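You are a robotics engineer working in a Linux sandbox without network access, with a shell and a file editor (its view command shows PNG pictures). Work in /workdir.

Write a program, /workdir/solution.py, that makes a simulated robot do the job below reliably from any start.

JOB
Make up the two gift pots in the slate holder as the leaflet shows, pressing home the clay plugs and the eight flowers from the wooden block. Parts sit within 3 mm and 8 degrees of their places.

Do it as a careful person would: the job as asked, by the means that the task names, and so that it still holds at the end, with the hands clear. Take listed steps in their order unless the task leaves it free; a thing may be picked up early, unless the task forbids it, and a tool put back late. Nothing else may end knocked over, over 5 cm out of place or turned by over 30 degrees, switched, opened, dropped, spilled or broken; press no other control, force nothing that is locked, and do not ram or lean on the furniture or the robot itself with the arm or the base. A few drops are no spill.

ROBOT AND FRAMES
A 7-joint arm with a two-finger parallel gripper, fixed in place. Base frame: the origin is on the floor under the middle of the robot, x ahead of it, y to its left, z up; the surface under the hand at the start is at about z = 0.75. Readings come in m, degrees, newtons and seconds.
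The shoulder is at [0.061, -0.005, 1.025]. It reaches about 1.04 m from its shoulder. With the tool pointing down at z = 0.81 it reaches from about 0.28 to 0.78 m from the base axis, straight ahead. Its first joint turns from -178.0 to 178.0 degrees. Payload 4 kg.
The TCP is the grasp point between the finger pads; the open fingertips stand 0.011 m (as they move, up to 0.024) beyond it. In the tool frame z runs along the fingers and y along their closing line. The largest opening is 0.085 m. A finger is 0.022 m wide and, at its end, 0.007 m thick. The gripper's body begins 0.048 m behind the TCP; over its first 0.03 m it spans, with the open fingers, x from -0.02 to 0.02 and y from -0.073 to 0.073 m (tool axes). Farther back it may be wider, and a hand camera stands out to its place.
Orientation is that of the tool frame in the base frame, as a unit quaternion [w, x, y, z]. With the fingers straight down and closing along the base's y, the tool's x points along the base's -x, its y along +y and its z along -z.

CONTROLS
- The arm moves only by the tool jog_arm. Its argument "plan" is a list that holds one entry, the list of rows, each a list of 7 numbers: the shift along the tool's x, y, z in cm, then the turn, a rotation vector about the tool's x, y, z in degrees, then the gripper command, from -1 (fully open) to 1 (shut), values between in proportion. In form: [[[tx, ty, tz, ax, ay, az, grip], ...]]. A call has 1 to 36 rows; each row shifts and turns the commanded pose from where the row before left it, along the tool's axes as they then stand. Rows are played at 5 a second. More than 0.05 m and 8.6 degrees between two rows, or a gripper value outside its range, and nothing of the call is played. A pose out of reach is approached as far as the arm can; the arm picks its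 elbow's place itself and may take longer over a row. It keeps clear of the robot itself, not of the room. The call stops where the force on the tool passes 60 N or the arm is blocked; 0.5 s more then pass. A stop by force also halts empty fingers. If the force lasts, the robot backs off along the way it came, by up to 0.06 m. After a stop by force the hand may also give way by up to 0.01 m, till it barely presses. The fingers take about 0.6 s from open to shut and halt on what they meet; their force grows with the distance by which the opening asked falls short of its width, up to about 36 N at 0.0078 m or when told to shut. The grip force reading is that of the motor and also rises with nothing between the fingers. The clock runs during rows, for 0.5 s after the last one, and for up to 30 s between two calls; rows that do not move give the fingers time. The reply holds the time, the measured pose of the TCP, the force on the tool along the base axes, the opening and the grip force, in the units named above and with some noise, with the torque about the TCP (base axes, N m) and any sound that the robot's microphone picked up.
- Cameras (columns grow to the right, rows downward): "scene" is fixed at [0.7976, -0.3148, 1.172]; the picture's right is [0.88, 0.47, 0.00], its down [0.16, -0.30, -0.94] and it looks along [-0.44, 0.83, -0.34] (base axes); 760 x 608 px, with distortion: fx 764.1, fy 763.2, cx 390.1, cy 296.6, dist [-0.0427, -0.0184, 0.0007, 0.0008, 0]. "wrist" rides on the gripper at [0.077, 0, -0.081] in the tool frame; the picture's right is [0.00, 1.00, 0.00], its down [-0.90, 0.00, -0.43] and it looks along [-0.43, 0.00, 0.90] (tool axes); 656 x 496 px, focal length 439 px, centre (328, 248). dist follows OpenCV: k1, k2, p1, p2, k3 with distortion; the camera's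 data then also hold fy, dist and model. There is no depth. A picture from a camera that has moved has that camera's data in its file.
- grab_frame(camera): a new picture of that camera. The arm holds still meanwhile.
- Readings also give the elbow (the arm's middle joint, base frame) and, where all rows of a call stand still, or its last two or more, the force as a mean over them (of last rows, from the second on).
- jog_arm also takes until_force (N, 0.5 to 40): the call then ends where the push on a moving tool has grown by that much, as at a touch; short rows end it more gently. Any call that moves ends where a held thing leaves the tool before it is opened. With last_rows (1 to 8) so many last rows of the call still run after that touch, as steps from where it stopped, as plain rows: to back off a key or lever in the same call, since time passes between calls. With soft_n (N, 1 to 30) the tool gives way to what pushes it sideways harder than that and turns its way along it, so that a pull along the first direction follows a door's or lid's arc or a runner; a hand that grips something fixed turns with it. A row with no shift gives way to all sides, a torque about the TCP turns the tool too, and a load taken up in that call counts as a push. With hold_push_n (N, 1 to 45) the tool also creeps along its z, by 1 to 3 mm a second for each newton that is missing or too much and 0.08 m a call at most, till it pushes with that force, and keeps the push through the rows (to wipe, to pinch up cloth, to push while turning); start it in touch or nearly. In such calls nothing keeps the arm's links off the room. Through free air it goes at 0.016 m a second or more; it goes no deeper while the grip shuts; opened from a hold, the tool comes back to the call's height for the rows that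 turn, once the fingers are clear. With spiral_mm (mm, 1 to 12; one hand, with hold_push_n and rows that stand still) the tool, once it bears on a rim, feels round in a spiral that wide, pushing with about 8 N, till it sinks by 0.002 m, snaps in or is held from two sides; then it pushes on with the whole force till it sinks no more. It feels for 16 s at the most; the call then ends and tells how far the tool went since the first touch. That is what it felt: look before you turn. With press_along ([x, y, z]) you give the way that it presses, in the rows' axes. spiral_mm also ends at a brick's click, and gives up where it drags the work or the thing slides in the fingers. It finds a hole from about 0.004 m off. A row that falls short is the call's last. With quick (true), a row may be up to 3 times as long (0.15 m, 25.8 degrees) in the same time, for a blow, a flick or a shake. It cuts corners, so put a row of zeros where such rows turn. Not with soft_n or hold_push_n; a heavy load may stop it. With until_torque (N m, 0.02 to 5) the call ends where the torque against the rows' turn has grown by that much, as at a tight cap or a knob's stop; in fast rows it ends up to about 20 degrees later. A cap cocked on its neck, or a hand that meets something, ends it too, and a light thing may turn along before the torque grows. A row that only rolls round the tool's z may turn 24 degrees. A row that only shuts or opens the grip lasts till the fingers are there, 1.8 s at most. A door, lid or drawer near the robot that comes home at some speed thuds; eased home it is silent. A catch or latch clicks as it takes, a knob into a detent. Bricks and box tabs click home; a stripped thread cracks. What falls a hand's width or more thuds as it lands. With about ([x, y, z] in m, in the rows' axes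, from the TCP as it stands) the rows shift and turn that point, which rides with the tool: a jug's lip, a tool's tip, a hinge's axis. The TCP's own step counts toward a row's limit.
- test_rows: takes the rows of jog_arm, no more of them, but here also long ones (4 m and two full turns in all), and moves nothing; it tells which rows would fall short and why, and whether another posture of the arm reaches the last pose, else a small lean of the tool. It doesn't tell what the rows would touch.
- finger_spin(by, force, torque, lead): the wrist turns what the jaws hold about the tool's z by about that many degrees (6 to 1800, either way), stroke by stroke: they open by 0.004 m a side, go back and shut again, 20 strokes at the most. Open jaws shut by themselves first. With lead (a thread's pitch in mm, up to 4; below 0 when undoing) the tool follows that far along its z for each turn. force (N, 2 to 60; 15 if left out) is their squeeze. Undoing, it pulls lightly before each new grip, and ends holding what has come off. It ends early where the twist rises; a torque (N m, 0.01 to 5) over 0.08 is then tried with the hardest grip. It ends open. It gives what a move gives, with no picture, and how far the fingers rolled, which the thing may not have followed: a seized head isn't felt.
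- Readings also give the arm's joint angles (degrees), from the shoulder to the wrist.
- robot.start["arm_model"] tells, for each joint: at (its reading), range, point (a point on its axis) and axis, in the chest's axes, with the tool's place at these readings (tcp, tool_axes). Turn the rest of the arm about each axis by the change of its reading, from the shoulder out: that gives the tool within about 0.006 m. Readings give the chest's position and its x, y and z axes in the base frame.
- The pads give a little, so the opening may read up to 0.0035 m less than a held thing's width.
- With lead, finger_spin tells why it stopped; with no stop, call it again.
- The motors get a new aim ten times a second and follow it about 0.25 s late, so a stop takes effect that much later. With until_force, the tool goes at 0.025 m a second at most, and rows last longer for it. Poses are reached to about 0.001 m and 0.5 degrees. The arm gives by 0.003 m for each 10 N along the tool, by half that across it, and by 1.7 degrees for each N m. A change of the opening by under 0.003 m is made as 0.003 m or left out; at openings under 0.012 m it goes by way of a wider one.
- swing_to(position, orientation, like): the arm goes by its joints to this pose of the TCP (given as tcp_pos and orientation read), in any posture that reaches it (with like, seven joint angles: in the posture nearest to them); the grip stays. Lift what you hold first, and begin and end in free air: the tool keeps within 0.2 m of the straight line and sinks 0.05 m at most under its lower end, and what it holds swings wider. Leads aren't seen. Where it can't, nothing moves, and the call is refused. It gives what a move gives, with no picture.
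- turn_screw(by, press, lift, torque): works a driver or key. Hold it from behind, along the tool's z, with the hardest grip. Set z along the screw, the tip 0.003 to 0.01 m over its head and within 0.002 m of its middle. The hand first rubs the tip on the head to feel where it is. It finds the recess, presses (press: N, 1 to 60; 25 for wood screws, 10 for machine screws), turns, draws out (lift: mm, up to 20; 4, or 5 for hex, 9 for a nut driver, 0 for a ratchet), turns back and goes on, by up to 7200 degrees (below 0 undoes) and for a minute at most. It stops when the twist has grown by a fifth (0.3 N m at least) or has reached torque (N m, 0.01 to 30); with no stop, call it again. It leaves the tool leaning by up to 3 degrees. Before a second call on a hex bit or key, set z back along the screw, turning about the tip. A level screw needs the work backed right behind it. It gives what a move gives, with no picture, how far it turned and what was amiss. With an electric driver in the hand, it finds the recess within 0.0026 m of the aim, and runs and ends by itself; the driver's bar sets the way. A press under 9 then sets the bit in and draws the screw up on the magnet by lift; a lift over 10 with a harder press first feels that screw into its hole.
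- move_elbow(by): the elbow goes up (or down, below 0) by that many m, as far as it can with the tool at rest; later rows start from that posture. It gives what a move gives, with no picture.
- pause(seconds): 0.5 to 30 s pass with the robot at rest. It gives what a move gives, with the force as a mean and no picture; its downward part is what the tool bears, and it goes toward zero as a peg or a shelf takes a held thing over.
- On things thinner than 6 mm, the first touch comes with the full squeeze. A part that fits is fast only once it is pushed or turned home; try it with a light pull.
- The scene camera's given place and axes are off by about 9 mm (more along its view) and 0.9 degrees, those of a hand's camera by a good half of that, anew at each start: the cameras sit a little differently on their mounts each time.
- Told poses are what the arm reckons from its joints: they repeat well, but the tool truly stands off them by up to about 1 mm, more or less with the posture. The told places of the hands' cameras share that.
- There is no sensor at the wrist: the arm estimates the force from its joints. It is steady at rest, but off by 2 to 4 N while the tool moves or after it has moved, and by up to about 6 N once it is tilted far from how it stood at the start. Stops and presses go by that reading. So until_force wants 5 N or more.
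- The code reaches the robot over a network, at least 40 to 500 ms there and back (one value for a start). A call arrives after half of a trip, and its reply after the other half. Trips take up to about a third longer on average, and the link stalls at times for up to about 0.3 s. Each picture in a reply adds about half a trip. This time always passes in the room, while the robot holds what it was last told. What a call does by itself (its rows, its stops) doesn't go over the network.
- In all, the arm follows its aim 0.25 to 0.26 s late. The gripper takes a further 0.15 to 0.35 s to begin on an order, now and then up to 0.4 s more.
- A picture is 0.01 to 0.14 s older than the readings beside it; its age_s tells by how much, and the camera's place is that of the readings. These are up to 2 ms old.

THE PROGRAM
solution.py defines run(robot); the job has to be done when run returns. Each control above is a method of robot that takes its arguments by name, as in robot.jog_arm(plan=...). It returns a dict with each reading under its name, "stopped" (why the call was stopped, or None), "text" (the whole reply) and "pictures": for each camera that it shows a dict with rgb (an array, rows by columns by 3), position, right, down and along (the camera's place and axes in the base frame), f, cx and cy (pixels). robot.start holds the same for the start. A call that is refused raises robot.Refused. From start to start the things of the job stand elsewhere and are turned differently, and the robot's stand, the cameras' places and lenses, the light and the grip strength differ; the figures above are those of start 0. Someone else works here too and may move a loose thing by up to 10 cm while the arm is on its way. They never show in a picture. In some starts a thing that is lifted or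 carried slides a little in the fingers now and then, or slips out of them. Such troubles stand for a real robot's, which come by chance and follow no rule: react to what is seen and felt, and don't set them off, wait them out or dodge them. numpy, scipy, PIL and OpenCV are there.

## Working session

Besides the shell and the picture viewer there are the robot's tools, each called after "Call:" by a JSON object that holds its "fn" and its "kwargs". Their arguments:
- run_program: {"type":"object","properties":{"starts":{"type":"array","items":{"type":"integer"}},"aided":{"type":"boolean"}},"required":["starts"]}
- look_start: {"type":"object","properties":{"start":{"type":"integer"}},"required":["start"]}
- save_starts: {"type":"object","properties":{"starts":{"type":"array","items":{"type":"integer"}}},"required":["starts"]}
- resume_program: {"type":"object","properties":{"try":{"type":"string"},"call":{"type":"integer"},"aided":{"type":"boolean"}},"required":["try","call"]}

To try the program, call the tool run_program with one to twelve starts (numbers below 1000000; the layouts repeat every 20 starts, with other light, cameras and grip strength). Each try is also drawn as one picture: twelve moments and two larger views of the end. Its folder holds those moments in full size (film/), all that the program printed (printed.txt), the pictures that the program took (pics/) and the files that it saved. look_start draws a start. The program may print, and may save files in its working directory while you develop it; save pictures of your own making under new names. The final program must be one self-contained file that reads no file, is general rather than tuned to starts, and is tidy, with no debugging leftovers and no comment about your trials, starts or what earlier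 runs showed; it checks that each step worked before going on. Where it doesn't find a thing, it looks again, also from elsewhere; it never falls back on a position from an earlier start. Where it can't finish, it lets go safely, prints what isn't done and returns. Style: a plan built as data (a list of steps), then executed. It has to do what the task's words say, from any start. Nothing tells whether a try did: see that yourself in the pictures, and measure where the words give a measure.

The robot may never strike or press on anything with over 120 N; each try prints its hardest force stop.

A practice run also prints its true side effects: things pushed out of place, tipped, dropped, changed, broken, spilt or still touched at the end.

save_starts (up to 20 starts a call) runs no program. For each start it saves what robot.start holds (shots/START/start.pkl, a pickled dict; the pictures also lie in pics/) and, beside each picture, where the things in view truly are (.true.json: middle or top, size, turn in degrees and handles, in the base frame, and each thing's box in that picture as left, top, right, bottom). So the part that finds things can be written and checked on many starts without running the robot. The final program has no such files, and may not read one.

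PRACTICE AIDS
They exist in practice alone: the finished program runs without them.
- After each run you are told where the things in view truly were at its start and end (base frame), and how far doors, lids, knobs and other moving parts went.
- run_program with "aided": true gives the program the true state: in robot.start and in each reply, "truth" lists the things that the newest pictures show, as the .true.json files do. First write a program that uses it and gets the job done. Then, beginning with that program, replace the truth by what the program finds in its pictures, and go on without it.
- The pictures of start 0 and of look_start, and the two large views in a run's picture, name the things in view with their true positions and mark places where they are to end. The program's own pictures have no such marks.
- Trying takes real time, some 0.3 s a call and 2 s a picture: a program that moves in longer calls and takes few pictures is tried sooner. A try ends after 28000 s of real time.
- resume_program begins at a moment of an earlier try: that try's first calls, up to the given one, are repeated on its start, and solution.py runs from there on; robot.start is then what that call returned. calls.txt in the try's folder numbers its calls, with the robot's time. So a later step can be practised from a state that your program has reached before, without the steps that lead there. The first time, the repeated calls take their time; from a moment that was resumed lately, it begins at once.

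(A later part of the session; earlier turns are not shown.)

```bash
cd /workdir && cat src/e_job.py
```

```text
# ---------------------------------------------------------------- the work

HEADINGS = range(0, 360, 15)
SAFE_GAP = 0.012  # the room that the hand likes to have round it
RELEASE = 0.012  # how far the fingers open to let go
CUP_TILTS = {tilt: tilt / 8 for tilt in (0, 12, 20, 28, 36, 44, 52)}  # of the hand on an upright pot or plug, with their costs
FLOWER_TILTS = {tilt: abs(tilt) / 4 for tilt in (0, 8, 15, -15, -25)}


def likest(options, T):
    """Of (tool pose, cost) pairs, the pose that is turned most like T."""
    return min((S for S, _ in options), key=lambda S: norm(S[:3, :3] - T[:3, :3]))


def can_stand(hold):
    """Whether a part, held like this, can be stood up with the hand clear of the board."""
    return apply(inverse(hold), np.vstack(HAND_BOXES))[:, 2].min() > 0.025


class Worker:
    """Carries out the steps of the plan."""

    def __init__(self, robot):
        self.robot, self.arm, self.bench = robot, Arm(robot), Bench()
        self.held, self.hold = None, None  # the part in the fingers, and its pose in the tool frame

    # ---- getting about

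    def cheapest(self, options, width, without=None, standoff=0.0, sequel=None):
        """Of (tool pose, cost) pairs the cheapest within reach, with its cost.

        Lack of room for the hand adds to the cost, and so does what sequel(pose) gives for the move that is to follow.
        """
        obstacles = self.bench.obstacles(without) if self.bench.poses else np.zeros((0, 3))
        priced = [(T, cost + abs(roll_of(T)) / 200 + abs(roll_of(T) - roll_of(self.arm.at)) / 200) for T, cost in options]
        choice, least = None, np.inf
        for T, cost in sorted(priced, key=lambda option: option[1]):
            if cost < least and within_reach(T) and within_reach(raised(T, standoff)):
                gap = np.clip(clearance(T, width, obstacles), 0, SAFE_GAP)
                cost += 2.5 * (SAFE_GAP - gap) / (gap + 0.001)
                cost += sequel(T) if sequel and cost < least else 0
                choice, least = (T, cost) if cost < least else (choice, least)
        return choice, least

    def choose(self, options, width, without=None, standoff=0.0, sequel=None):
        choice, _ = self.cheapest(options, width, without, standoff, sequel)
        if choice is None:
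            raise Setback("out of reach")
        debug("choose", choice[:3, 3], "roll", roll_of(choice), "lean", 180 - tilt_of(choice), "gap", clearance(choice, width, self.bench.obstacles(without)) if self.bench.poses else 1, "cost", _)  #DBG
        return choice

    def travel(self, goal):
        """Up, across and down, with the hand and its load clear of all that stands near the way."""
        arm = self.arm
        load = [apply(self.hold, self.held.shape.body)] if self.held else []
        points = np.vstack(finger_boxes(arm.width) + HAND_BOXES + load)
        hang = max(-(points @ T[2, :3]).min() for T in (arm.at, goal))
        z = self.bench.highest_between(arm.at[:3, 3], goal[:3, 3]) + hang + 0.02
        start, end = (drawn_in(at_height(T, max(z, T[2, 3]))) for T in (arm.at, goal))
        arm.move(start, start, end, end, end, goal)
        if not arm.met_something() and not alike(arm.at, goal, 0.04):
            arm.move(drawn_in(at_height(arm.at, max(z + 0.05, arm.at[2, 3]))))
            arm.swing_to(drawn_in(raised(end, 0.05)))
            arm.move(end, end, goal)
        self.check_grip()
        if arm.met_something():
            raise Setback("the arm was stopped on its way")
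        if not alike(arm.at, goal, 0.004):
            arm.move(goal)

    def vantage(self, eyes, target):
        """A tool pose that puts the camera at one of the eyes, the first preferred, with the target well in view."""
        options = []
        for rank, eye in enumerate(eyes):
            for heading in HEADINGS:
                R = hand_down(heading, 25)
                sight = (R @ TOLD_MOUNT[:3, :3]).T @ (target - eye)
                options.append((pose(eye - R @ TOLD_MOUNT[:3, 3], R), rank + 4 * max(0, sight[1] / sight[2] - 0.15)))
        return self.choose(options, OPEN)

    def above(self, spot, height):
        """A tool pose for looking down on a spot, from as nearly overhead as the arm can."""
        out = np.r_[spot[:2] - SHOULDER[:2], 0]
        eyes = [SHOULDER + unit(out) * r for r in np.linspace(norm(out), 0.5, 6)]
        return self.vantage([np.r_[eye[:2], BOARD_TOP + height] for eye in eyes], np.r_[spot[:2], BOARD_TOP])

    def look_from(self, tool):
        self.travel(tool)
        return self.look()

    def look(self):
        """A picture in which the part in the fingers has been checked, and then blanked out."""
        view = self.arm.look()
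        self.check_grip()
        if not self.held:
            return view
        if self.held in FLOWERS: debug_hold(self, self.hold)  #DBG
        if self.held not in FLOWERS:
            self.check_hold(view)
        return view.without([apply(view.tool @ self.hold, hull) for hull in self.held.shape.hulls])

    def seek(self, part):
        """Look for a part where it was last, then from places all over the board."""
        bench = self.bench
        last = [bench.poses[part][:3, 3]] if part in bench.poses else []
        lookouts = apply(bench.board, grid((-0.18, -0.36, 0.05, 0.27), (-0.06, 0.1), [0]))
        for spot in last + sorted(lookouts, key=lambda p: norm(p - last[0]) if last else 0):
            if bench.find(part, [self.look_from(self.above(spot, 0.48 if self.held else 0.4))]):
                return
        raise Setback(f"the {part.name} is not to be seen")

    def approach(self, part, options, width, standoff, without=None, sequel=None):
        """Look at a part from over the best of the tool poses that options() gives, following it if it has moved.

        Gives that tool pose, brought up to date.
        """
        for _ in range(4):
            goal = self.choose(options(), width, without, standoff, sequel)
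            if self.bench.confirm(part, self.look_from(raised(goal, standoff))):
                return likest(options(), goal)
            self.seek(HOLDER if part in self.bench.seated else part)
        raise Setback(f"the {part.name} does not stay in sight")

    # ---- the first look round

    def survey(self):
        """Find the board and all that stands on it. The scene camera points roughly at the work."""
        arm, bench = self.arm, self.bench
        scene = self.robot.start["pictures"]["scene"]
        eye, along = np.array(scene["position"]), np.array(scene["along"])
        ahead = bearing(eye + along * (0.9 - eye[2]) / along[2] - SHOULDER)
        arm.calibrate()
        arm.move(at_height(arm.at, 1.16))
        views = []
        for offset in (-25, 0, 25, 50, -50):
            tool = self.above(SHOULDER + turn("z", ahead + offset) @ [0.55, 0, 0], 0.55)
            arm.swing_to(tool)
            views.append(self.look_from(tool))
            if len(views) >= 3 and bench.find_board(views):
                break
        else:
            raise Setback("the board is not to be seen")
        parts = (HOLDER, BLOCK, BLUE_POT, GREEN_PLUG, BROWN_PLUG, WHITE_POT)
        for part in [part for part in parts if not bench.find(part, views)]:
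            self.seek(part)

    def true_up_camera(self):
        """A thing must seem to be in the same place with the hand turned either way: adjust the camera's mount so."""
        arm, bench = self.arm, self.bench
        part = min((HOLDER, BLOCK), key=lambda part: abs(norm((bench.poses[part][:3, 3] - SHOULDER)[:2]) - 0.45))
        out = (bench.poses[part][:3, 3] - SHOULDER) * [1, 1, 0]
        spot = np.r_[SHOULDER[:2] + unit(out[:2]) * np.clip(norm(out), 0.35, 0.64), 0.96]
        places, slopes = [], []
        for side in (90, -90):
            view = self.look_from(pose(spot, hand_down(bearing(out) + side)))
            if not bench.confirm(part, view):
                self.seek(part)
                raise Setback(f"the {part.name} has moved")
            places.append(middle(part.shape, bench.poses[part]))
            slopes.append(np.cross(view.tool[:3, :2].T, places[-1] - view.tool[:3, 3]).T[:2])
        error = np.r_[np.degrees(np.linalg.solve(slopes[0] - slopes[1], (places[1] - places[0])[:2])), 0]
        debug("true up", error)  #DBG
        if norm(error) > 2:
            raise Setback(f"the {part.name} has moved")
        arm.mount = pose(rotation=turn(error, norm(error))) @ arm.mount

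    def count_flowers(self):
        self.survey_rack()
        if any(self.bench.has_lost(flower) for flower in FLOWERS):
            raise Setback("not all flowers are to be seen")

    def survey_rack(self):
        for _ in range(3):
            view = self.look_from(self.above(self.bench.poses[BLOCK][:3, 3], 0.4))
            if self.bench.confirm(BLOCK, view):
                return self.bench.read_rack(view)
            self.seek(BLOCK)
        raise Setback("the flower block does not stay in sight")

    def face_holder(self):
        """The holder's front is the side with the lettering; left and right are as seen from there."""
        bench = self.bench
        for sideways in (0, 0.1, -0.1):
            for _ in range(2):
                holder = bench.poses[HOLDER] = bench.poses[HOLDER] @ pose(rotation=turn("z", 180))
                eyes = apply(holder, [(sideways, -0.042 - slope * h, h) for slope in (0.48, 0.38) for h in (0.4, 0.32, 0.25)])
                view = self.look_from(self.vantage(eyes, holder[:3, 3]))
                if not bench.confirm(HOLDER, view):
                    self.seek(HOLDER)
                elif lettering(view, bench.poses[HOLDER]) > 0.25:
                    debug("lettering", lettering(view, bench.poses[HOLDER]))  #DBG
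                    return
        raise Setback("the holder's lettering is not to be seen")

    # ---- taking and letting go

    def grasps(self, part, T):
        """Tool poses that take a part at pose T by its waist, with their costs."""
        waist, axis, options = apply(T, part.waist * UP), T[:3, 2], []
        depth = 0.01 if part in FLOWERS else 0.013 if part.shape is POT else 0.005
        if tilt_of(T) < 20:
            tilts = FLOWER_TILTS if part in FLOWERS else CUP_TILTS
            return [(holding(waist, hand_down(heading, tilt), part.width, depth), cost)
                    for heading in HEADINGS for tilt, cost in tilts.items()]
        for heading, tilt in grid(bearing(axis) + np.array([0, 180]), span(24 if part in FLOWERS else 48, 4)):
            if part in FLOWERS:
                grasp = holding(waist, hand_down(heading, tilt), part.width, depth)
                lowest = apply(grasp, np.vstack(finger_boxes(part.width)))[:, 2].min()
                options.append((raised(grasp, max(0, waist[2] - part.shape.radius - lowest)), abs(tilt) / 4))
                continue
            grasp = holding(apply(T, 0.046 * UP), hand_down(heading, tilt), part.width, 0.012)
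            options.append((grasp, abs(tilt) / 30 + (0 if can_stand(inverse(grasp) @ T) else 15)))
        return options

    def grips(self, part):
        return abs(self.arm.width - part.width) < 0.0035

    def close_on(self, part, T, grasp):
        """Go down to the grasp and shut the fingers on the part at pose T."""
        arm = self.arm
        arm.move(backed(grasp, 0.05))
        if arm.feel_toward(grasp, 8) > 0.005:
            raise Setback(f"something is in the way to the {part.name}")
        arm.centre_on(grasp)
        arm.squeeze(part.width, fully=part not in FLOWERS)
        if not self.grips(part):
            raise Setback(f"the fingers did not get the {part.name}")
        self.held, self.hold = part, inverse(arm.at) @ T
        self.hold[1, 3] -= apply(self.hold, part.waist * UP)[1]

    def pick(self, part, sequel):
        """Take a loose part, standing or lying, after a fresh look at it. sequel(hold) prices what is to follow."""
        arm, bench, opening = self.arm, self.bench, min(part.width + 0.022, OPEN)
        arm.open_to(opening)
        grasp = self.approach(part, lambda: self.grasps(part, bench.poses[part]), opening, 0.07, part,
                              lambda grasp: sequel(inverse(grasp) @ bench.poses[part]))
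        self.close_on(part, bench.poses[part], grasp)
        del bench.poses[part]
        arm.move(raised(arm.at, 0.02), step=0.01)

    def check_grip(self):
        """If the held part has gone, note where it may have landed."""
        part = self.held
        if part and not self.grips(part):
            self.bench.poses[part], self.held = pose([*self.arm.at[:2, 3], BOARD_TOP]), None
            raise Setback(f"the {part.name} slipped out of the fingers")

    def check_hold(self, view):
        """See whether a pot or plug has slid in the fingers."""
        shape, T = self.held.shape, view.tool @ self.hold
        slides = grid(span(0.006, 0.001), [0], span(0.012, 0.001)) @ view.tool[:3, :3].T
        slid, _ = best_near(shape, T, slides, span(12, 3), [view], 3, view.tool[:3, 1], coarse=True)
        (seen, score), = best([fit(shape, T, [view], LOOSE), fit(shape, slid, [view], LOOSE, (10, 6, 4, 3, 2))], 1)
        debug_fit(self.bench, self.held, seen, score, view)  #DBG
        debug_hold(self, inverse(view.tool) @ seen)  #DBG
        if score > SURE and (norm(seen[:3, 3] - T[:3, 3]) > 0.0025 or angle(seen[:3, 2], T[:3, 2]) > 2):
            self.hold = inverse(view.tool) @ seen

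    def let_go(self):
        """Open the fingers and lift them clear. Gives the pose at which the part was left."""
        arm, T = self.arm, self.arm.at @ self.hold
        arm.open_to(self.held.width + RELEASE)
        self.held = None
        arm.move(raised(arm.at, 0.07), step=0.02)
        return T

    def set_aside(self):
        """Put the held part on a free spot of the board: upright if the hand can do that, else lying as it is."""
        arm, bench, part, upright = self.arm, self.bench, self.held, can_stand(self.hold)

        def over_origin():
            R = (arm.at @ self.hold)[:3, :3]
            R = aligning(R[:, 2], UP) @ R if upright else R
            body = part.shape.body @ R.T
            return pose(-np.r_[body[:, :2].mean(axis=0), body[:, 2].min()], R) @ inverse(self.hold)

        spots = apply(bench.board, grid(span(0.28, 0.04), span(0.12, 0.03), [BOARD.height]))
        room = cdist(spots[:, :2], np.vstack(bench.bodies())[:, :2]).min(axis=1)
        out = norm((spots - SHOULDER)[:, :2], axis=1)
        costs = 4 * norm(spots - arm.at[:3, 3], axis=1) + 60 * np.maximum(0, 0.08 - room) + 20 * np.maximum(0, out - 0.55)
        turns = [pose(rotation=turn("z", heading)) @ over_origin() for heading in HEADINGS]
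        options = [(pose(spot) @ T, cost) for spot, cost in zip(spots[room > 0.045], costs[room > 0.045]) for T in turns]
        self.look_from(raised(self.choose(options, OPEN, standoff=0.08), 0.08))
        goal = pose([*middle(part.shape, arm.at @ self.hold)[:2], BOARD_TOP]) @ over_origin()
        arm.move(raised(goal, 0.065))
< truncated lines 288-354 >
... PLUG else 0
        debug("sits", part.name, off * 1000, skew)  #DBG
        return norm(off[:2]) < 0.003 and abs(off[2]) < 0.005 and abs(skew) < 4

    def press_plug(self, plug):
        if not self.press_from_above(plug, lambda: apply(self.bench.poses[plug], HOLES["middle"]), 32, plug):
            raise Setback(f"the {plug.name} did not go home")
        self.sits_right(plug, self.look())  #DBG

    # ---- flowers

    def draw_out_of(self, base):
        """Lift the held flower out of its hole. If the stem binds and takes the base along, put both back."""
        arm, flower, grasp = self.arm, self.held, self.arm.at
        arm.move(raised(grasp, 0.012), step=0.006)
        if not self.bench.is_unmoved(base, self.look()):
            arm.move(grasp, step=0.004)
            self.let_go()
            raise Setback(f"the {flower.name} sticks in the {base.name}")
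        arm.move(raised(grasp, 0.028), step=0.008)

    def draw_flower(self, flower, sequel):
        """Draw a flower of this kind out of the block, holding it by its head."""
        arm, bench, opening = self.arm, self.bench, flower.width + 0.02
        hole = next(hole for hole in bench.rack if bench.rack[hole] is flower)
        arm.open_to(opening)
        grasp = self.approach(BLOCK, lambda: self.grasps(flower, bench.in_rack(hole)), opening, 0.09, hole,
                              lambda grasp: sequel(inverse(grasp) @ bench.in_rack(hole)))
        del bench.rack[hole]
        self.close_on(flower, bench.in_rack(hole), grasp)
        self.draw_out_of(BLOCK)
        self.look()  #DBG

    def fetch(self, flower, sequel):
        """Take a flower of this kind: one that has fallen, or else one from the block."""
        bench = self.bench
        if bench.has_lost(flower):
            self.survey_rack()
        if bench.has_lost(flower):
            self.seek(flower)
            self.pick(flower, lambda hold: 0)
        else:
            bench.poses.pop(flower, None)
            self.draw_flower(flower, sequel)

    def swivel_stem(self, sequel):
        """Swivel a flower that was picked up lying between the fingers, by bearing its stem's end against the board's edge."""
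        arm, bench, flower, hold = self.arm, self.bench, self.held, self.hold
        bend = np.degrees(np.arctan2(-hold[0, 2], -hold[2, 2]))
        holds = {tilt: turned(hold, apply(hold, flower.waist * UP), turn("y", -bend - tilt)) for tilt in FLOWER_TILTS}
        tilt = min(holds, key=lambda tilt: FLOWER_TILTS[tilt] + sequel(holds[tilt]))

        def starts():
            ways = [(spot, hand_down(bearing(out * bend), slant * np.sign(bend) - bend), slant)
                    for spot, out in bench.board_edges() for slant in (25, 32, 39, 46)]
            return [(pose(spot + 0.0035 * UP - R @ hold[:3, 3], R), slant / 10) for spot, R, slant in ways]

        def arc(start):
            axis, slant = start[:3, 1], bend + np.degrees(np.arcsin(start[2, 0]))
            tip, head = apply(start @ hold, [0 * UP, flower.waist * UP])
            return [turned(turned(start, head, turn(axis, s * (bend + tilt))), tip, turn(axis, -s * slant))
                    for s in np.linspace(0, 1, 7)]

        def price(start):
            stretch = 30 * max(0, norm((start[:3, 3] - SHOULDER)[:2]) - 0.55)
            return 5 * norm(start[:3, 3] - arm.at[:3, 3]) + stretch + self.cheapest([(arc(start)[-1], 0)], flower.width)[1]

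        chosen = self.choose(starts(), flower.width, None, 0.05, price)
        bench.refit_board(self.look_from(self.above(chosen[:3, 3], 0.3)))
        start = min((T for T, _ in starts()), key=lambda T: norm(T - chosen))
        off_edge = pose(0.01 * np.sign(bend) * np.cross(start[:3, 1], UP)) @ start
        debug("swivel", bend, tilt, start[:3, 3], off_edge[:3, 3], arc(start)[-1][:3, 3], 180 - tilt_of(start))  #DBG
        self.travel(raised(off_edge, 0.02))
        if not arm.move(off_edge):
            raise Setback("the board's edge is out of reach")
        arm.move(*arc(start), step=0.004)
        self.note_stem_end(apply(start, hold[:3, 3]), arm.at)
        arm.move(raised(arm.at, 0.02))

    def note_stem_end(self, point, tool):
        """With the tool at this pose the held flower's stem is known to run from its head toward the point."""
        T = tool @ self.hold
        head = middle(self.held.shape, T)
        debug_hold(self, inverse(tool) @ turned(T, head, aligning(T[:3, 2], head - point)))  #DBG
        self.hold = inverse(tool) @ turned(T, head, aligning(T[:3, 2], head - point))

    def sight_stem(self, near):
        """Hold the flower before the bare board, near this tool pose, and see where its stem ends."""
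        bench, flower = self.bench, self.held
        near = pose([*near[:2, 3], 1.0], aligning(near[:3, 2], -UP) @ near[:3, :3])
        things = np.vstack(bench.bodies())
        options = []
        for shift in disc(0.15, 0.025):
            T = pose(shift) @ near
            eye, tip = (T @ self.arm.mount)[:3, 3], (T @ self.hold)[:3, 3]
            ray = unit(tip - eye)
            behind = apply(inverse(bench.board), eye + ray * (BOARD_TOP - eye[2]) / ray[2])
            room = min(norm(np.cross(things - eye, ray), axis=1).min(), (BOARD.size / 2 - np.abs(behind))[:2].min())
            options.append((T, 5 * norm(shift) + 100 * max(0, 0.04 - room)))
        view = self.look_from(self.choose(options, flower.width))
        tip, head = apply(view.tool @ self.hold, [0 * UP, flower.waist * UP])
        pixel = stem_tip(view, head, tip)
        if pixel is None:
            raise Setback(f"the stem of the {flower.name} is not to be seen")
        eye, ray = view.camera[:3, 3], view.ray(pixel)
        far = (head - eye) @ ray + np.sqrt(max(0, flower.waist ** 2 - norm(np.cross(head - eye, ray)) ** 2))
        self.note_stem_end(eye + far * ray, view.tool)

    def plantings(self, hold, plug, hole):
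        """Tool poses that have a stem, held like this, home in its hole."""
        foot = self.bench.in_plug(plug, hole)[:3, 3]
        outward = yaw_of(self.bench.poses[plug]) + bearing(HOLES[hole])
        stem = hand_down(outward) @ hold[:3, 2]
        upright = turn(np.cross(stem, UP), max(0, angle(stem, UP) - 1.5)) @ hand_down(outward)
        return [(pose(foot - R @ hold[:3, 3], R), 0) for R in (turn("z", heading) @ upright for heading in HEADINGS)]

    def aim(self, plug, hole):
        """Bring the held flower's stem over its hole by sight. Gives the tool pose at which it is home."""
        bench, flower, width = self.bench, self.held, self.held.width + RELEASE / 2
        for _ in range(3):
            self.sight_stem(self.choose(self.plantings(self.hold, plug, hole), width, plug, 0.06))
            home = self.approach(plug, lambda: self.plantings(self.hold, plug, hole), width, 0.06, plug)
            self.arm.move(raised(home, PLANTED_DEPTH + 0.008), step=0.015)
            view = self.look()
            if not bench.stem_strays(flower, view.tool @ self.hold, view):
                break
        if not bench.confirm(plug, view, 0.003):
            raise Setback(f"the {plug.name} has moved")
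        error = bench.in_plug(plug, hole)[:3, 3] - (view.tool @ self.hold)[:3, 3]
        debug("aim", error * 1000)  #DBG
        return pose(error) @ view.tool

    def insert(self, plug, hole):
        """Feel the held flower's stem into its hole, and push it till it snaps or slides in the fingers."""
        arm, bench, flower = self.arm, self.bench, self.held
        home, snaps = self.aim(plug, hole), arm.snaps
        arm.move(raised(home, PLANTED_DEPTH + 0.006))
        for _ in range(4):
            before = arm.at[2, 3]
            left = arm.feel_toward(raised(home, 0.001), 5, step=0.0015)
            if left < 0.002 or arm.snaps > snaps or before - arm.at[2, 3] < 0.0006:
                break
        if left > 0.008 and arm.snaps == snaps and self.grips(flower):
            short = PLANTED_DEPTH - 0.001 - (arm.at[2, 3] - home[2, 3])
            debug("short", short * 1000)  #DBG
            self.hold = inverse(arm.at) @ raised(arm.at @ self.hold, short if short > -0.009 else 0)
            raise Setback(f"the {flower.name} does not go in")
        if self.grips(flower):
            self.press(home, snaps, 22)
        debug("depth", (home[2, 3] - arm.at[2, 3] + PLANTED_DEPTH) * 1000, "snap", arm.snaps - snaps)  #DBG
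        if arm.snaps == snaps and self.grips(flower) and bench.stem_strays(flower, arm.at @ self.hold, arm.look()):
            raise Setback(f"the stem of the {flower.name} has missed its hole")

    def check_upright(self, place):
        """A flower that is home stands upright. One that leans is drawn out again."""
        arm, bench, flower = self.arm, self.bench, self.bench.planted[place]
        opening = flower.width + RELEASE
        arm.open_to(opening)
        self.approach(place[0], lambda: self.grasps(flower, bench.in_plug(*place)), opening, 0.06, place)
        T = bench.leaning(place, self.look())
        if tilt_of(T) > 3.5:
            self.close_on(flower, T, likest(self.grasps(flower, T), arm.at))
            del bench.planted[place]
            self.draw_out_of(place[0])
            raise Setback(f"the {flower.name} stood askew in its hole")

    def note_planted(self, flower, place, view):
        """Whether the view shows the flower's head over its hole. If so it is noted as standing there."""
        bench = self.bench
        debug("head", bench.has_colour(flower, bench.in_plug(*place), [view]))  #DBG
        if bench.has_colour(flower, bench.in_plug(*place), [view]) > 0.3:
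            bench.planted[place] = flower
        return place in bench.planted

    def plant(self, flower, plug, hole):
        """Set a flower into its hole, see that it stands there, and press it till it snaps home."""
        arm, bench, place, snaps = self.arm, self.bench, (plug, hole), self.arm.snaps

        def price(hold):
            return self.cheapest(self.plantings(hold, plug, hole), flower.width + RELEASE / 2, plug, 0.07)[1]

        if not self.held and bench.has_lost(flower):
            view = self.look_from(self.above(bench.poses[plug][:3, 3], 0.35))
            if bench.confirm(plug, view):
                self.note_planted(flower, place, view)
        if place not in bench.planted:
            if not self.held:
                self.fetch(flower, price)
            if abs(self.hold[0, 2]) > 0.7:
                self.swivel_stem(price)
            self.insert(plug, hole)
            self.let_go()
            if not self.note_planted(flower, place, self.look()):
                raise Setback(f"the {flower.name} does not stand in its hole")
        if arm.snaps > snaps:
            return
        self.check_upright(place)
        if not self.press_from_above(plug, lambda: apply(bench.in_plug(*place), flower.shape.height * UP), 20, place):
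            del bench.planted[place]
            raise Setback(f"the {flower.name} did not go home")
        if arm.snaps == snaps:
            self.check_upright(place)

    def square_up(self, plug):
        """Planting can nudge a pot round in its socket. If it has, turn it back by its middle flower."""
        arm, bench, place = self.arm, self.bench, (plug, "middle")
        flower = bench.planted[place]
        opening = flower.width + 0.02

        def grasps():
            return self.grasps(flower, bench.in_plug(*place))

        for leeway in (3, 4, 5):
            arm.open_to(opening)
            self.approach(HOLDER, grasps, opening, 0.06, place)
            view = self.look()
            if not bench.confirm(plug, view):
                raise Setback(f"the {plug.name} is not to be seen")
            bench.turn_to_holes(plug, view)
            debug("skew", bench.skew(plug))  #DBG
            if abs(bench.skew(plug)) < leeway:
                return
            self.close_on(flower, bench.in_plug(*place), likest(grasps(), arm.at))
            arm.move(turned(arm.at, bench.poses[plug][:3, 3], turn("z", -bench.skew(plug))))
            self.let_go()
        raise Setback(f"the {plug.name} stays askew")

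    # ---- after a setback, and at the end

    def recover(self):
        """Come up clear of everything, with the fingers open unless they hold a part."""
        arm = self.arm
        if not self.held and arm.width < OPEN - 0.025:
            arm.open_to(arm.width + 0.02)
        arm.move(at_height(arm.at, max(arm.at[2, 3], 0.95)), step=0.02)

    def finish(self):
        """Put down what is still held, and lift the hand away."""
        self.recover()
        if self.held:
            self.set_aside()
        self.arm.open_to(OPEN)
        self.arm.move(at_height(self.arm.at, max(self.arm.at[2, 3], 1.05)))
        self.look_from(self.above(self.bench.poses[HOLDER][:3, 3], 0.4))  #DBG


# ---------------------------------------------------------------- the plan

OUTER_HOLES = ("front", "back left", "back right")
PLAN = [
    ("look over the bench", Worker.survey, ()),
    ("true up the camera", Worker.true_up_camera, ()),
    ("count the flowers", Worker.count_flowers, ()),
    ("find the holder's front", Worker.face_holder, ()),
    ("white pot into the left socket", Worker.put_in, (WHITE_POT, "left")),
    ("blue pot into the right socket", Worker.put_in, (BLUE_POT, "right")),
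    ("green plug into the white pot", Worker.put_in, (GREEN_PLUG, "left")),
    ("press the green plug home", Worker.press_plug, (GREEN_PLUG,)),
    ("brown plug into the blue pot", Worker.put_in, (BROWN_PLUG, "right")),
    ("press the brown plug home", Worker.press_plug, (BROWN_PLUG,)),
    *[(f"bunny tail into the green plug, {hole}", Worker.plant, (BUNNY_TAIL, GREEN_PLUG, hole)) for hole in OUTER_HOLES],
    *[(f"statice into the brown plug, {hole}", Worker.plant, (STATICE, BROWN_PLUG, hole)) for hole in OUTER_HOLES],
    ("cotton boll into the green plug, middle", Worker.plant, (COTTON_BOLL, GREEN_PLUG, "middle")),
    ("straw flower into the brown plug, middle", Worker.plant, (STRAW_FLOWER, BROWN_PLUG, "middle")),
    ("see that the white pot faces the front", Worker.square_up, (GREEN_PLUG,)),
    ("see that the blue pot faces the front", Worker.square_up, (BROWN_PLUG,)),
]
TRIES = 6


def carry_out(worker, name, action, arguments):
    for _ in range(TRIES):
        try:
            debug("=====", name); debug_state(worker, name)  #DBG
            worker.arm.raise_elbow()
            action(worker, *arguments)
            return True
        except (Setback, worker.robot.Refused) as setback:
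            print(f"{name}: {setback}")
            debug("SETBACK", setback)  #DBG
            with suppress(worker.robot.Refused):
                worker.recover()
    return False


def run(robot):
    worker, steps = Worker(robot), list(PLAN)
    while steps and carry_out(worker, *steps[0]):
        steps.pop(0)
    carry_out(worker, "clear the hand", Worker.finish, ())
    print("Not done: " + "; ".join(name for name, *_ in steps) if steps else "Both gift pots are made up.")
```

```bash
cd /workdir && sed -n 284,358p src/e_job.py; cat src/z_debug.py
```

```text
        options = [(pose(spot) @ T, cost) for spot, cost in zip(spots[room > 0.045], costs[room > 0.045]) for T in turns]
        self.look_from(raised(self.choose(options, OPEN, standoff=0.08), 0.08))
        goal = pose([*middle(part.shape, arm.at @ self.hold)[:2], BOARD_TOP]) @ over_origin()
        arm.move(raised(goal, 0.065))
        arm.feel_toward(raised(goal, -0.004), 6)
        bench.poses[part] = self.let_go()

    def press(self, home, snaps, limit):
        """Push toward the tool pose home in small steps, till there is one more snap than these or the force is at its limit."""
        arm = self.arm
        for _ in range(20):
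            if arm.snaps > snaps or arm.push > limit:
                return True
            if arm.at[2, 3] < home[2, 3] - 0.003:
                break
            arm.move(at_height(home, arm.at[2, 3] - 0.0015))
        return False

    def press_from_above(self, plug, top, limit, without):
        """Press with the shut fingers on the point that top() gives. True if what is there went home."""
        arm = self.arm

        def touches():
            return [(holding(top(), hand_down(heading, tilt), 0, 0), tilt / 4) for heading in HEADINGS for tilt in (0, 10, 20)]

        arm.open_to(0)
        goal, snaps = self.approach(plug, touches, 0, 0.06, without), arm.snaps
        arm.move(raised(goal, 0.01))
        arm.feel_toward(raised(goal, -0.003), 6)
        home = self.press(raised(goal, -0.002), snaps, limit)
        arm.move(raised(goal, 0.06))
        return home

    # ---- pots and plugs

    def put_in(self, part, side):
        """Set a pot into a socket, or a plug into the pot there with one hole to the front."""
        arm, bench = self.arm, self.bench

        def seatings(hold):
            yaws = yaw_of(bench.poses[HOLDER]) + np.array((0, 120, 240) if part.shape is PLUG else HEADINGS)
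            return [(pose(bench.seat(part, side) + 0.004 * UP, turn("z", yaw)) @ inverse(hold), 0) for yaw in yaws]

        def can_be_seated(hold):
            return any(within_reach(T) and within_reach(raised(T, 0.09)) for T, _ in seatings(hold))

        for _ in range(4):
            if not self.held:
                self.pick(part, lambda hold: 0 if tilt_of(bench.poses[part]) > 20 or can_be_seated(hold) else 50)
            if tilt_of(arm.at @ self.hold) < 40 and can_be_seated(self.hold):
                break
            self.set_aside()
        else:
            raise Setback(f"the {part.name} cannot be held so as to go in")
        goal = self.approach(HOLDER, lambda: seatings(self.hold), part.width + RELEASE, 0.08)
        arm.move(raised(goal, 0.05))
        if arm.feel_toward(raised(goal, -0.008), 6) > 0.016:
            raise Setback(f"the {part.name} does not go in")
        arm.move(at_height(goal, arm.at[2, 3]))
        bench.poses[part] = pose(bench.seat(part, side), turn("z", yaw_of(self.let_go())))
        bench.seated[part] = side
        if not self.sits_right(part, self.look()):
            del bench.seated[part]
            raise Setback(f"the {part.name} does not sit right")

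    def sits_right(self, part, view):
        bench = self.bench
        if not bench.confirm(part, view, 0.006):
            return False
        off = bench.poses[part][:3, 3] - bench.seat(part, bench.seated[part])
        skew = bench.skew(part) if part.shape is PLUG else 0
        debug("sits", part.name, off * 1000, skew)  #DBG
        return norm(off[:2]) < 0.003 and abs(off[2]) < 0.005 and abs(skew) < 4

    def press_plug(self, plug):


import pickle, time
np.set_printoptions(precision=4, suppress=True, linewidth=200)
DBG = dict(calls=0, pics=[], f=None, truth=[], t0=time.time())
def debug(*a):
    if DBG['f'] is None: DBG['f'] = open('debug.txt', 'w', buffering=1)
    def f(x):
        if isinstance(x, (float, np.floating)): return '%.3g' % x
        if isinstance(x, list): return '[' + ' '.join(f(y) for y in x) + ']'
        if isinstance(x, np.ndarray): return str(np.round(x, 4) if np.abs(x).max() < 1.3 else np.round(x, 1))
        return str(x)
    print(DBG['calls'], *[f(x) for x in a], file=DBG['f'])
def debug_reply(arm):
    r = arm.reply
    if r is not arm.robot.start: DBG['calls'] += 1
    extra = [l[:170] for l in r['text'].split('\n') if not l.startswith(('t:', 'tcp_pos', 'orientation', 'wrist_', 'gripper_', 'joint', 'elbow', 'chest', 'mean force', 'truth'))]
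    debug('  jog', '%.0f' % r['t'], np.round(arm.at[:3, 3] * 1000, 1), 'F', np.round(r['wrist_force'], 1).tolist(), 'w', arm.width * 1000, 'g', r['gripper_force'], 'J3', r['joint angles'][2], 'J7', r['joint angles'][6], *extra)
def debug_picture(arm, reply):
    DBG['calls'] += 1; DBG['truth'] = reply.get('truth') or []
    with open('views.pkl', 'ab') as f: pickle.dump((DBG['calls'], arm.mount, arm.width, DBG['truth'], arm.at[:3, 3]), f)
def near_truth(part, c):
    key = {'slate holder': 'slate', 'flower block': 'flower block', 'white pot': 'white gift', 'blue pot': 'blue gift', 'green plug': 'green clay', 'brown plug': 'brown clay'}.get(part.name, 'wired ' + part.name)
    ts = [t for t in DBG['truth'] if t['name'].startswith(key)]
    return min(ts, key=lambda t: norm(c - t['centre'])) if ts else None
def centre(shape, T): return apply(T, [0, 0, shape.height / 2])
def debug_fit(bench, part, T, score, view):
    c = centre(part.shape, T); t = near_truth(part, c)
    debug('fit', part.name, c, 'yaw %.1f tilt %.1f' % (yaw_of(T), tilt_of(T)), 'score', score, *(('err', np.round((c - t['centre']) * 1000, 1).tolist(), wrap(yaw_of(T) - t['yaw'], 60), t['tilt']) if t else ()))
def debug_tip(view, olive, guess, tip, gain):
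    debug('tip', guess, tip - guess, 'gain', gain)
def debug_hold(w, H):
    p = w.held; c = centre(p.shape, w.arm.at @ H); t = near_truth(p, c)
    debug('hold', p.name, np.round(H[:3, 3] * 1000, 1).tolist(), 'change', np.round((H[:3, 3] - w.hold[:3, 3]) * 1000, 1).tolist(), angle(H[:3, 2], w.hold[:3, 2]),
          *(('truth in hand', np.round(apply(inverse(w.arm.at), t['centre']) * 1000, 1).tolist(), 'mine', np.round(centre(p.shape, H) * 1000, 1).tolist(), 'tilt', t['tilt']) if t else ()))

ALL = {p.name: p for p in (HOLDER, BLOCK, WHITE_POT, BLUE_POT, GREEN_PLUG, BROWN_PLUG, *FLOWERS)}
def debug_state(w, name):
    b = w.bench; L = lambda a: None if a is None else np.array(a).tolist()
    S = dict(call=DBG['calls'], step=name, mount=L(w.arm.mount), grip=w.arm.grip, board=L(b.board), grey=L(b.grey), poses={p.name: L(T) for p, T in b.poses.items()},
             seated={p.name: s for p, s in b.seated.items()}, rack={h: f.name for h, f in b.rack.items()}, planted={(p.name, h): f.name for (p, h), f in b.planted.items()},
             held=w.held and w.held.name, hold=L(w.hold))
    with open('states.txt', 'a') as f: print(repr(S), file=f)
def resumed(robot, S):
    w = Worker(robot); b = w.bench; A = lambda a: None if a is None else np.array(a)
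    w.arm.mount, w.arm.grip, b.board, b.grey = A(S['mount']), S['grip'], A(S['board']), A(S['grey'])
    b.poses = {ALL[p]: A(T) for p, T in S['poses'].items()}; b.seated = {ALL[p]: s for p, s in S['seated'].items()}
    b.rack = {h: ALL[f] for h, f in S['rack'].items()}; b.planted = {(ALL[p], h): ALL[f] for (p, h), f in S['planted'].items()}
    w.held, w.hold = ALL.get(S['held']), A(S['hold']); DBG['calls'] = S['call']
    return w, PLAN[[s[0] for s in PLAN].index(S['step']):]
```

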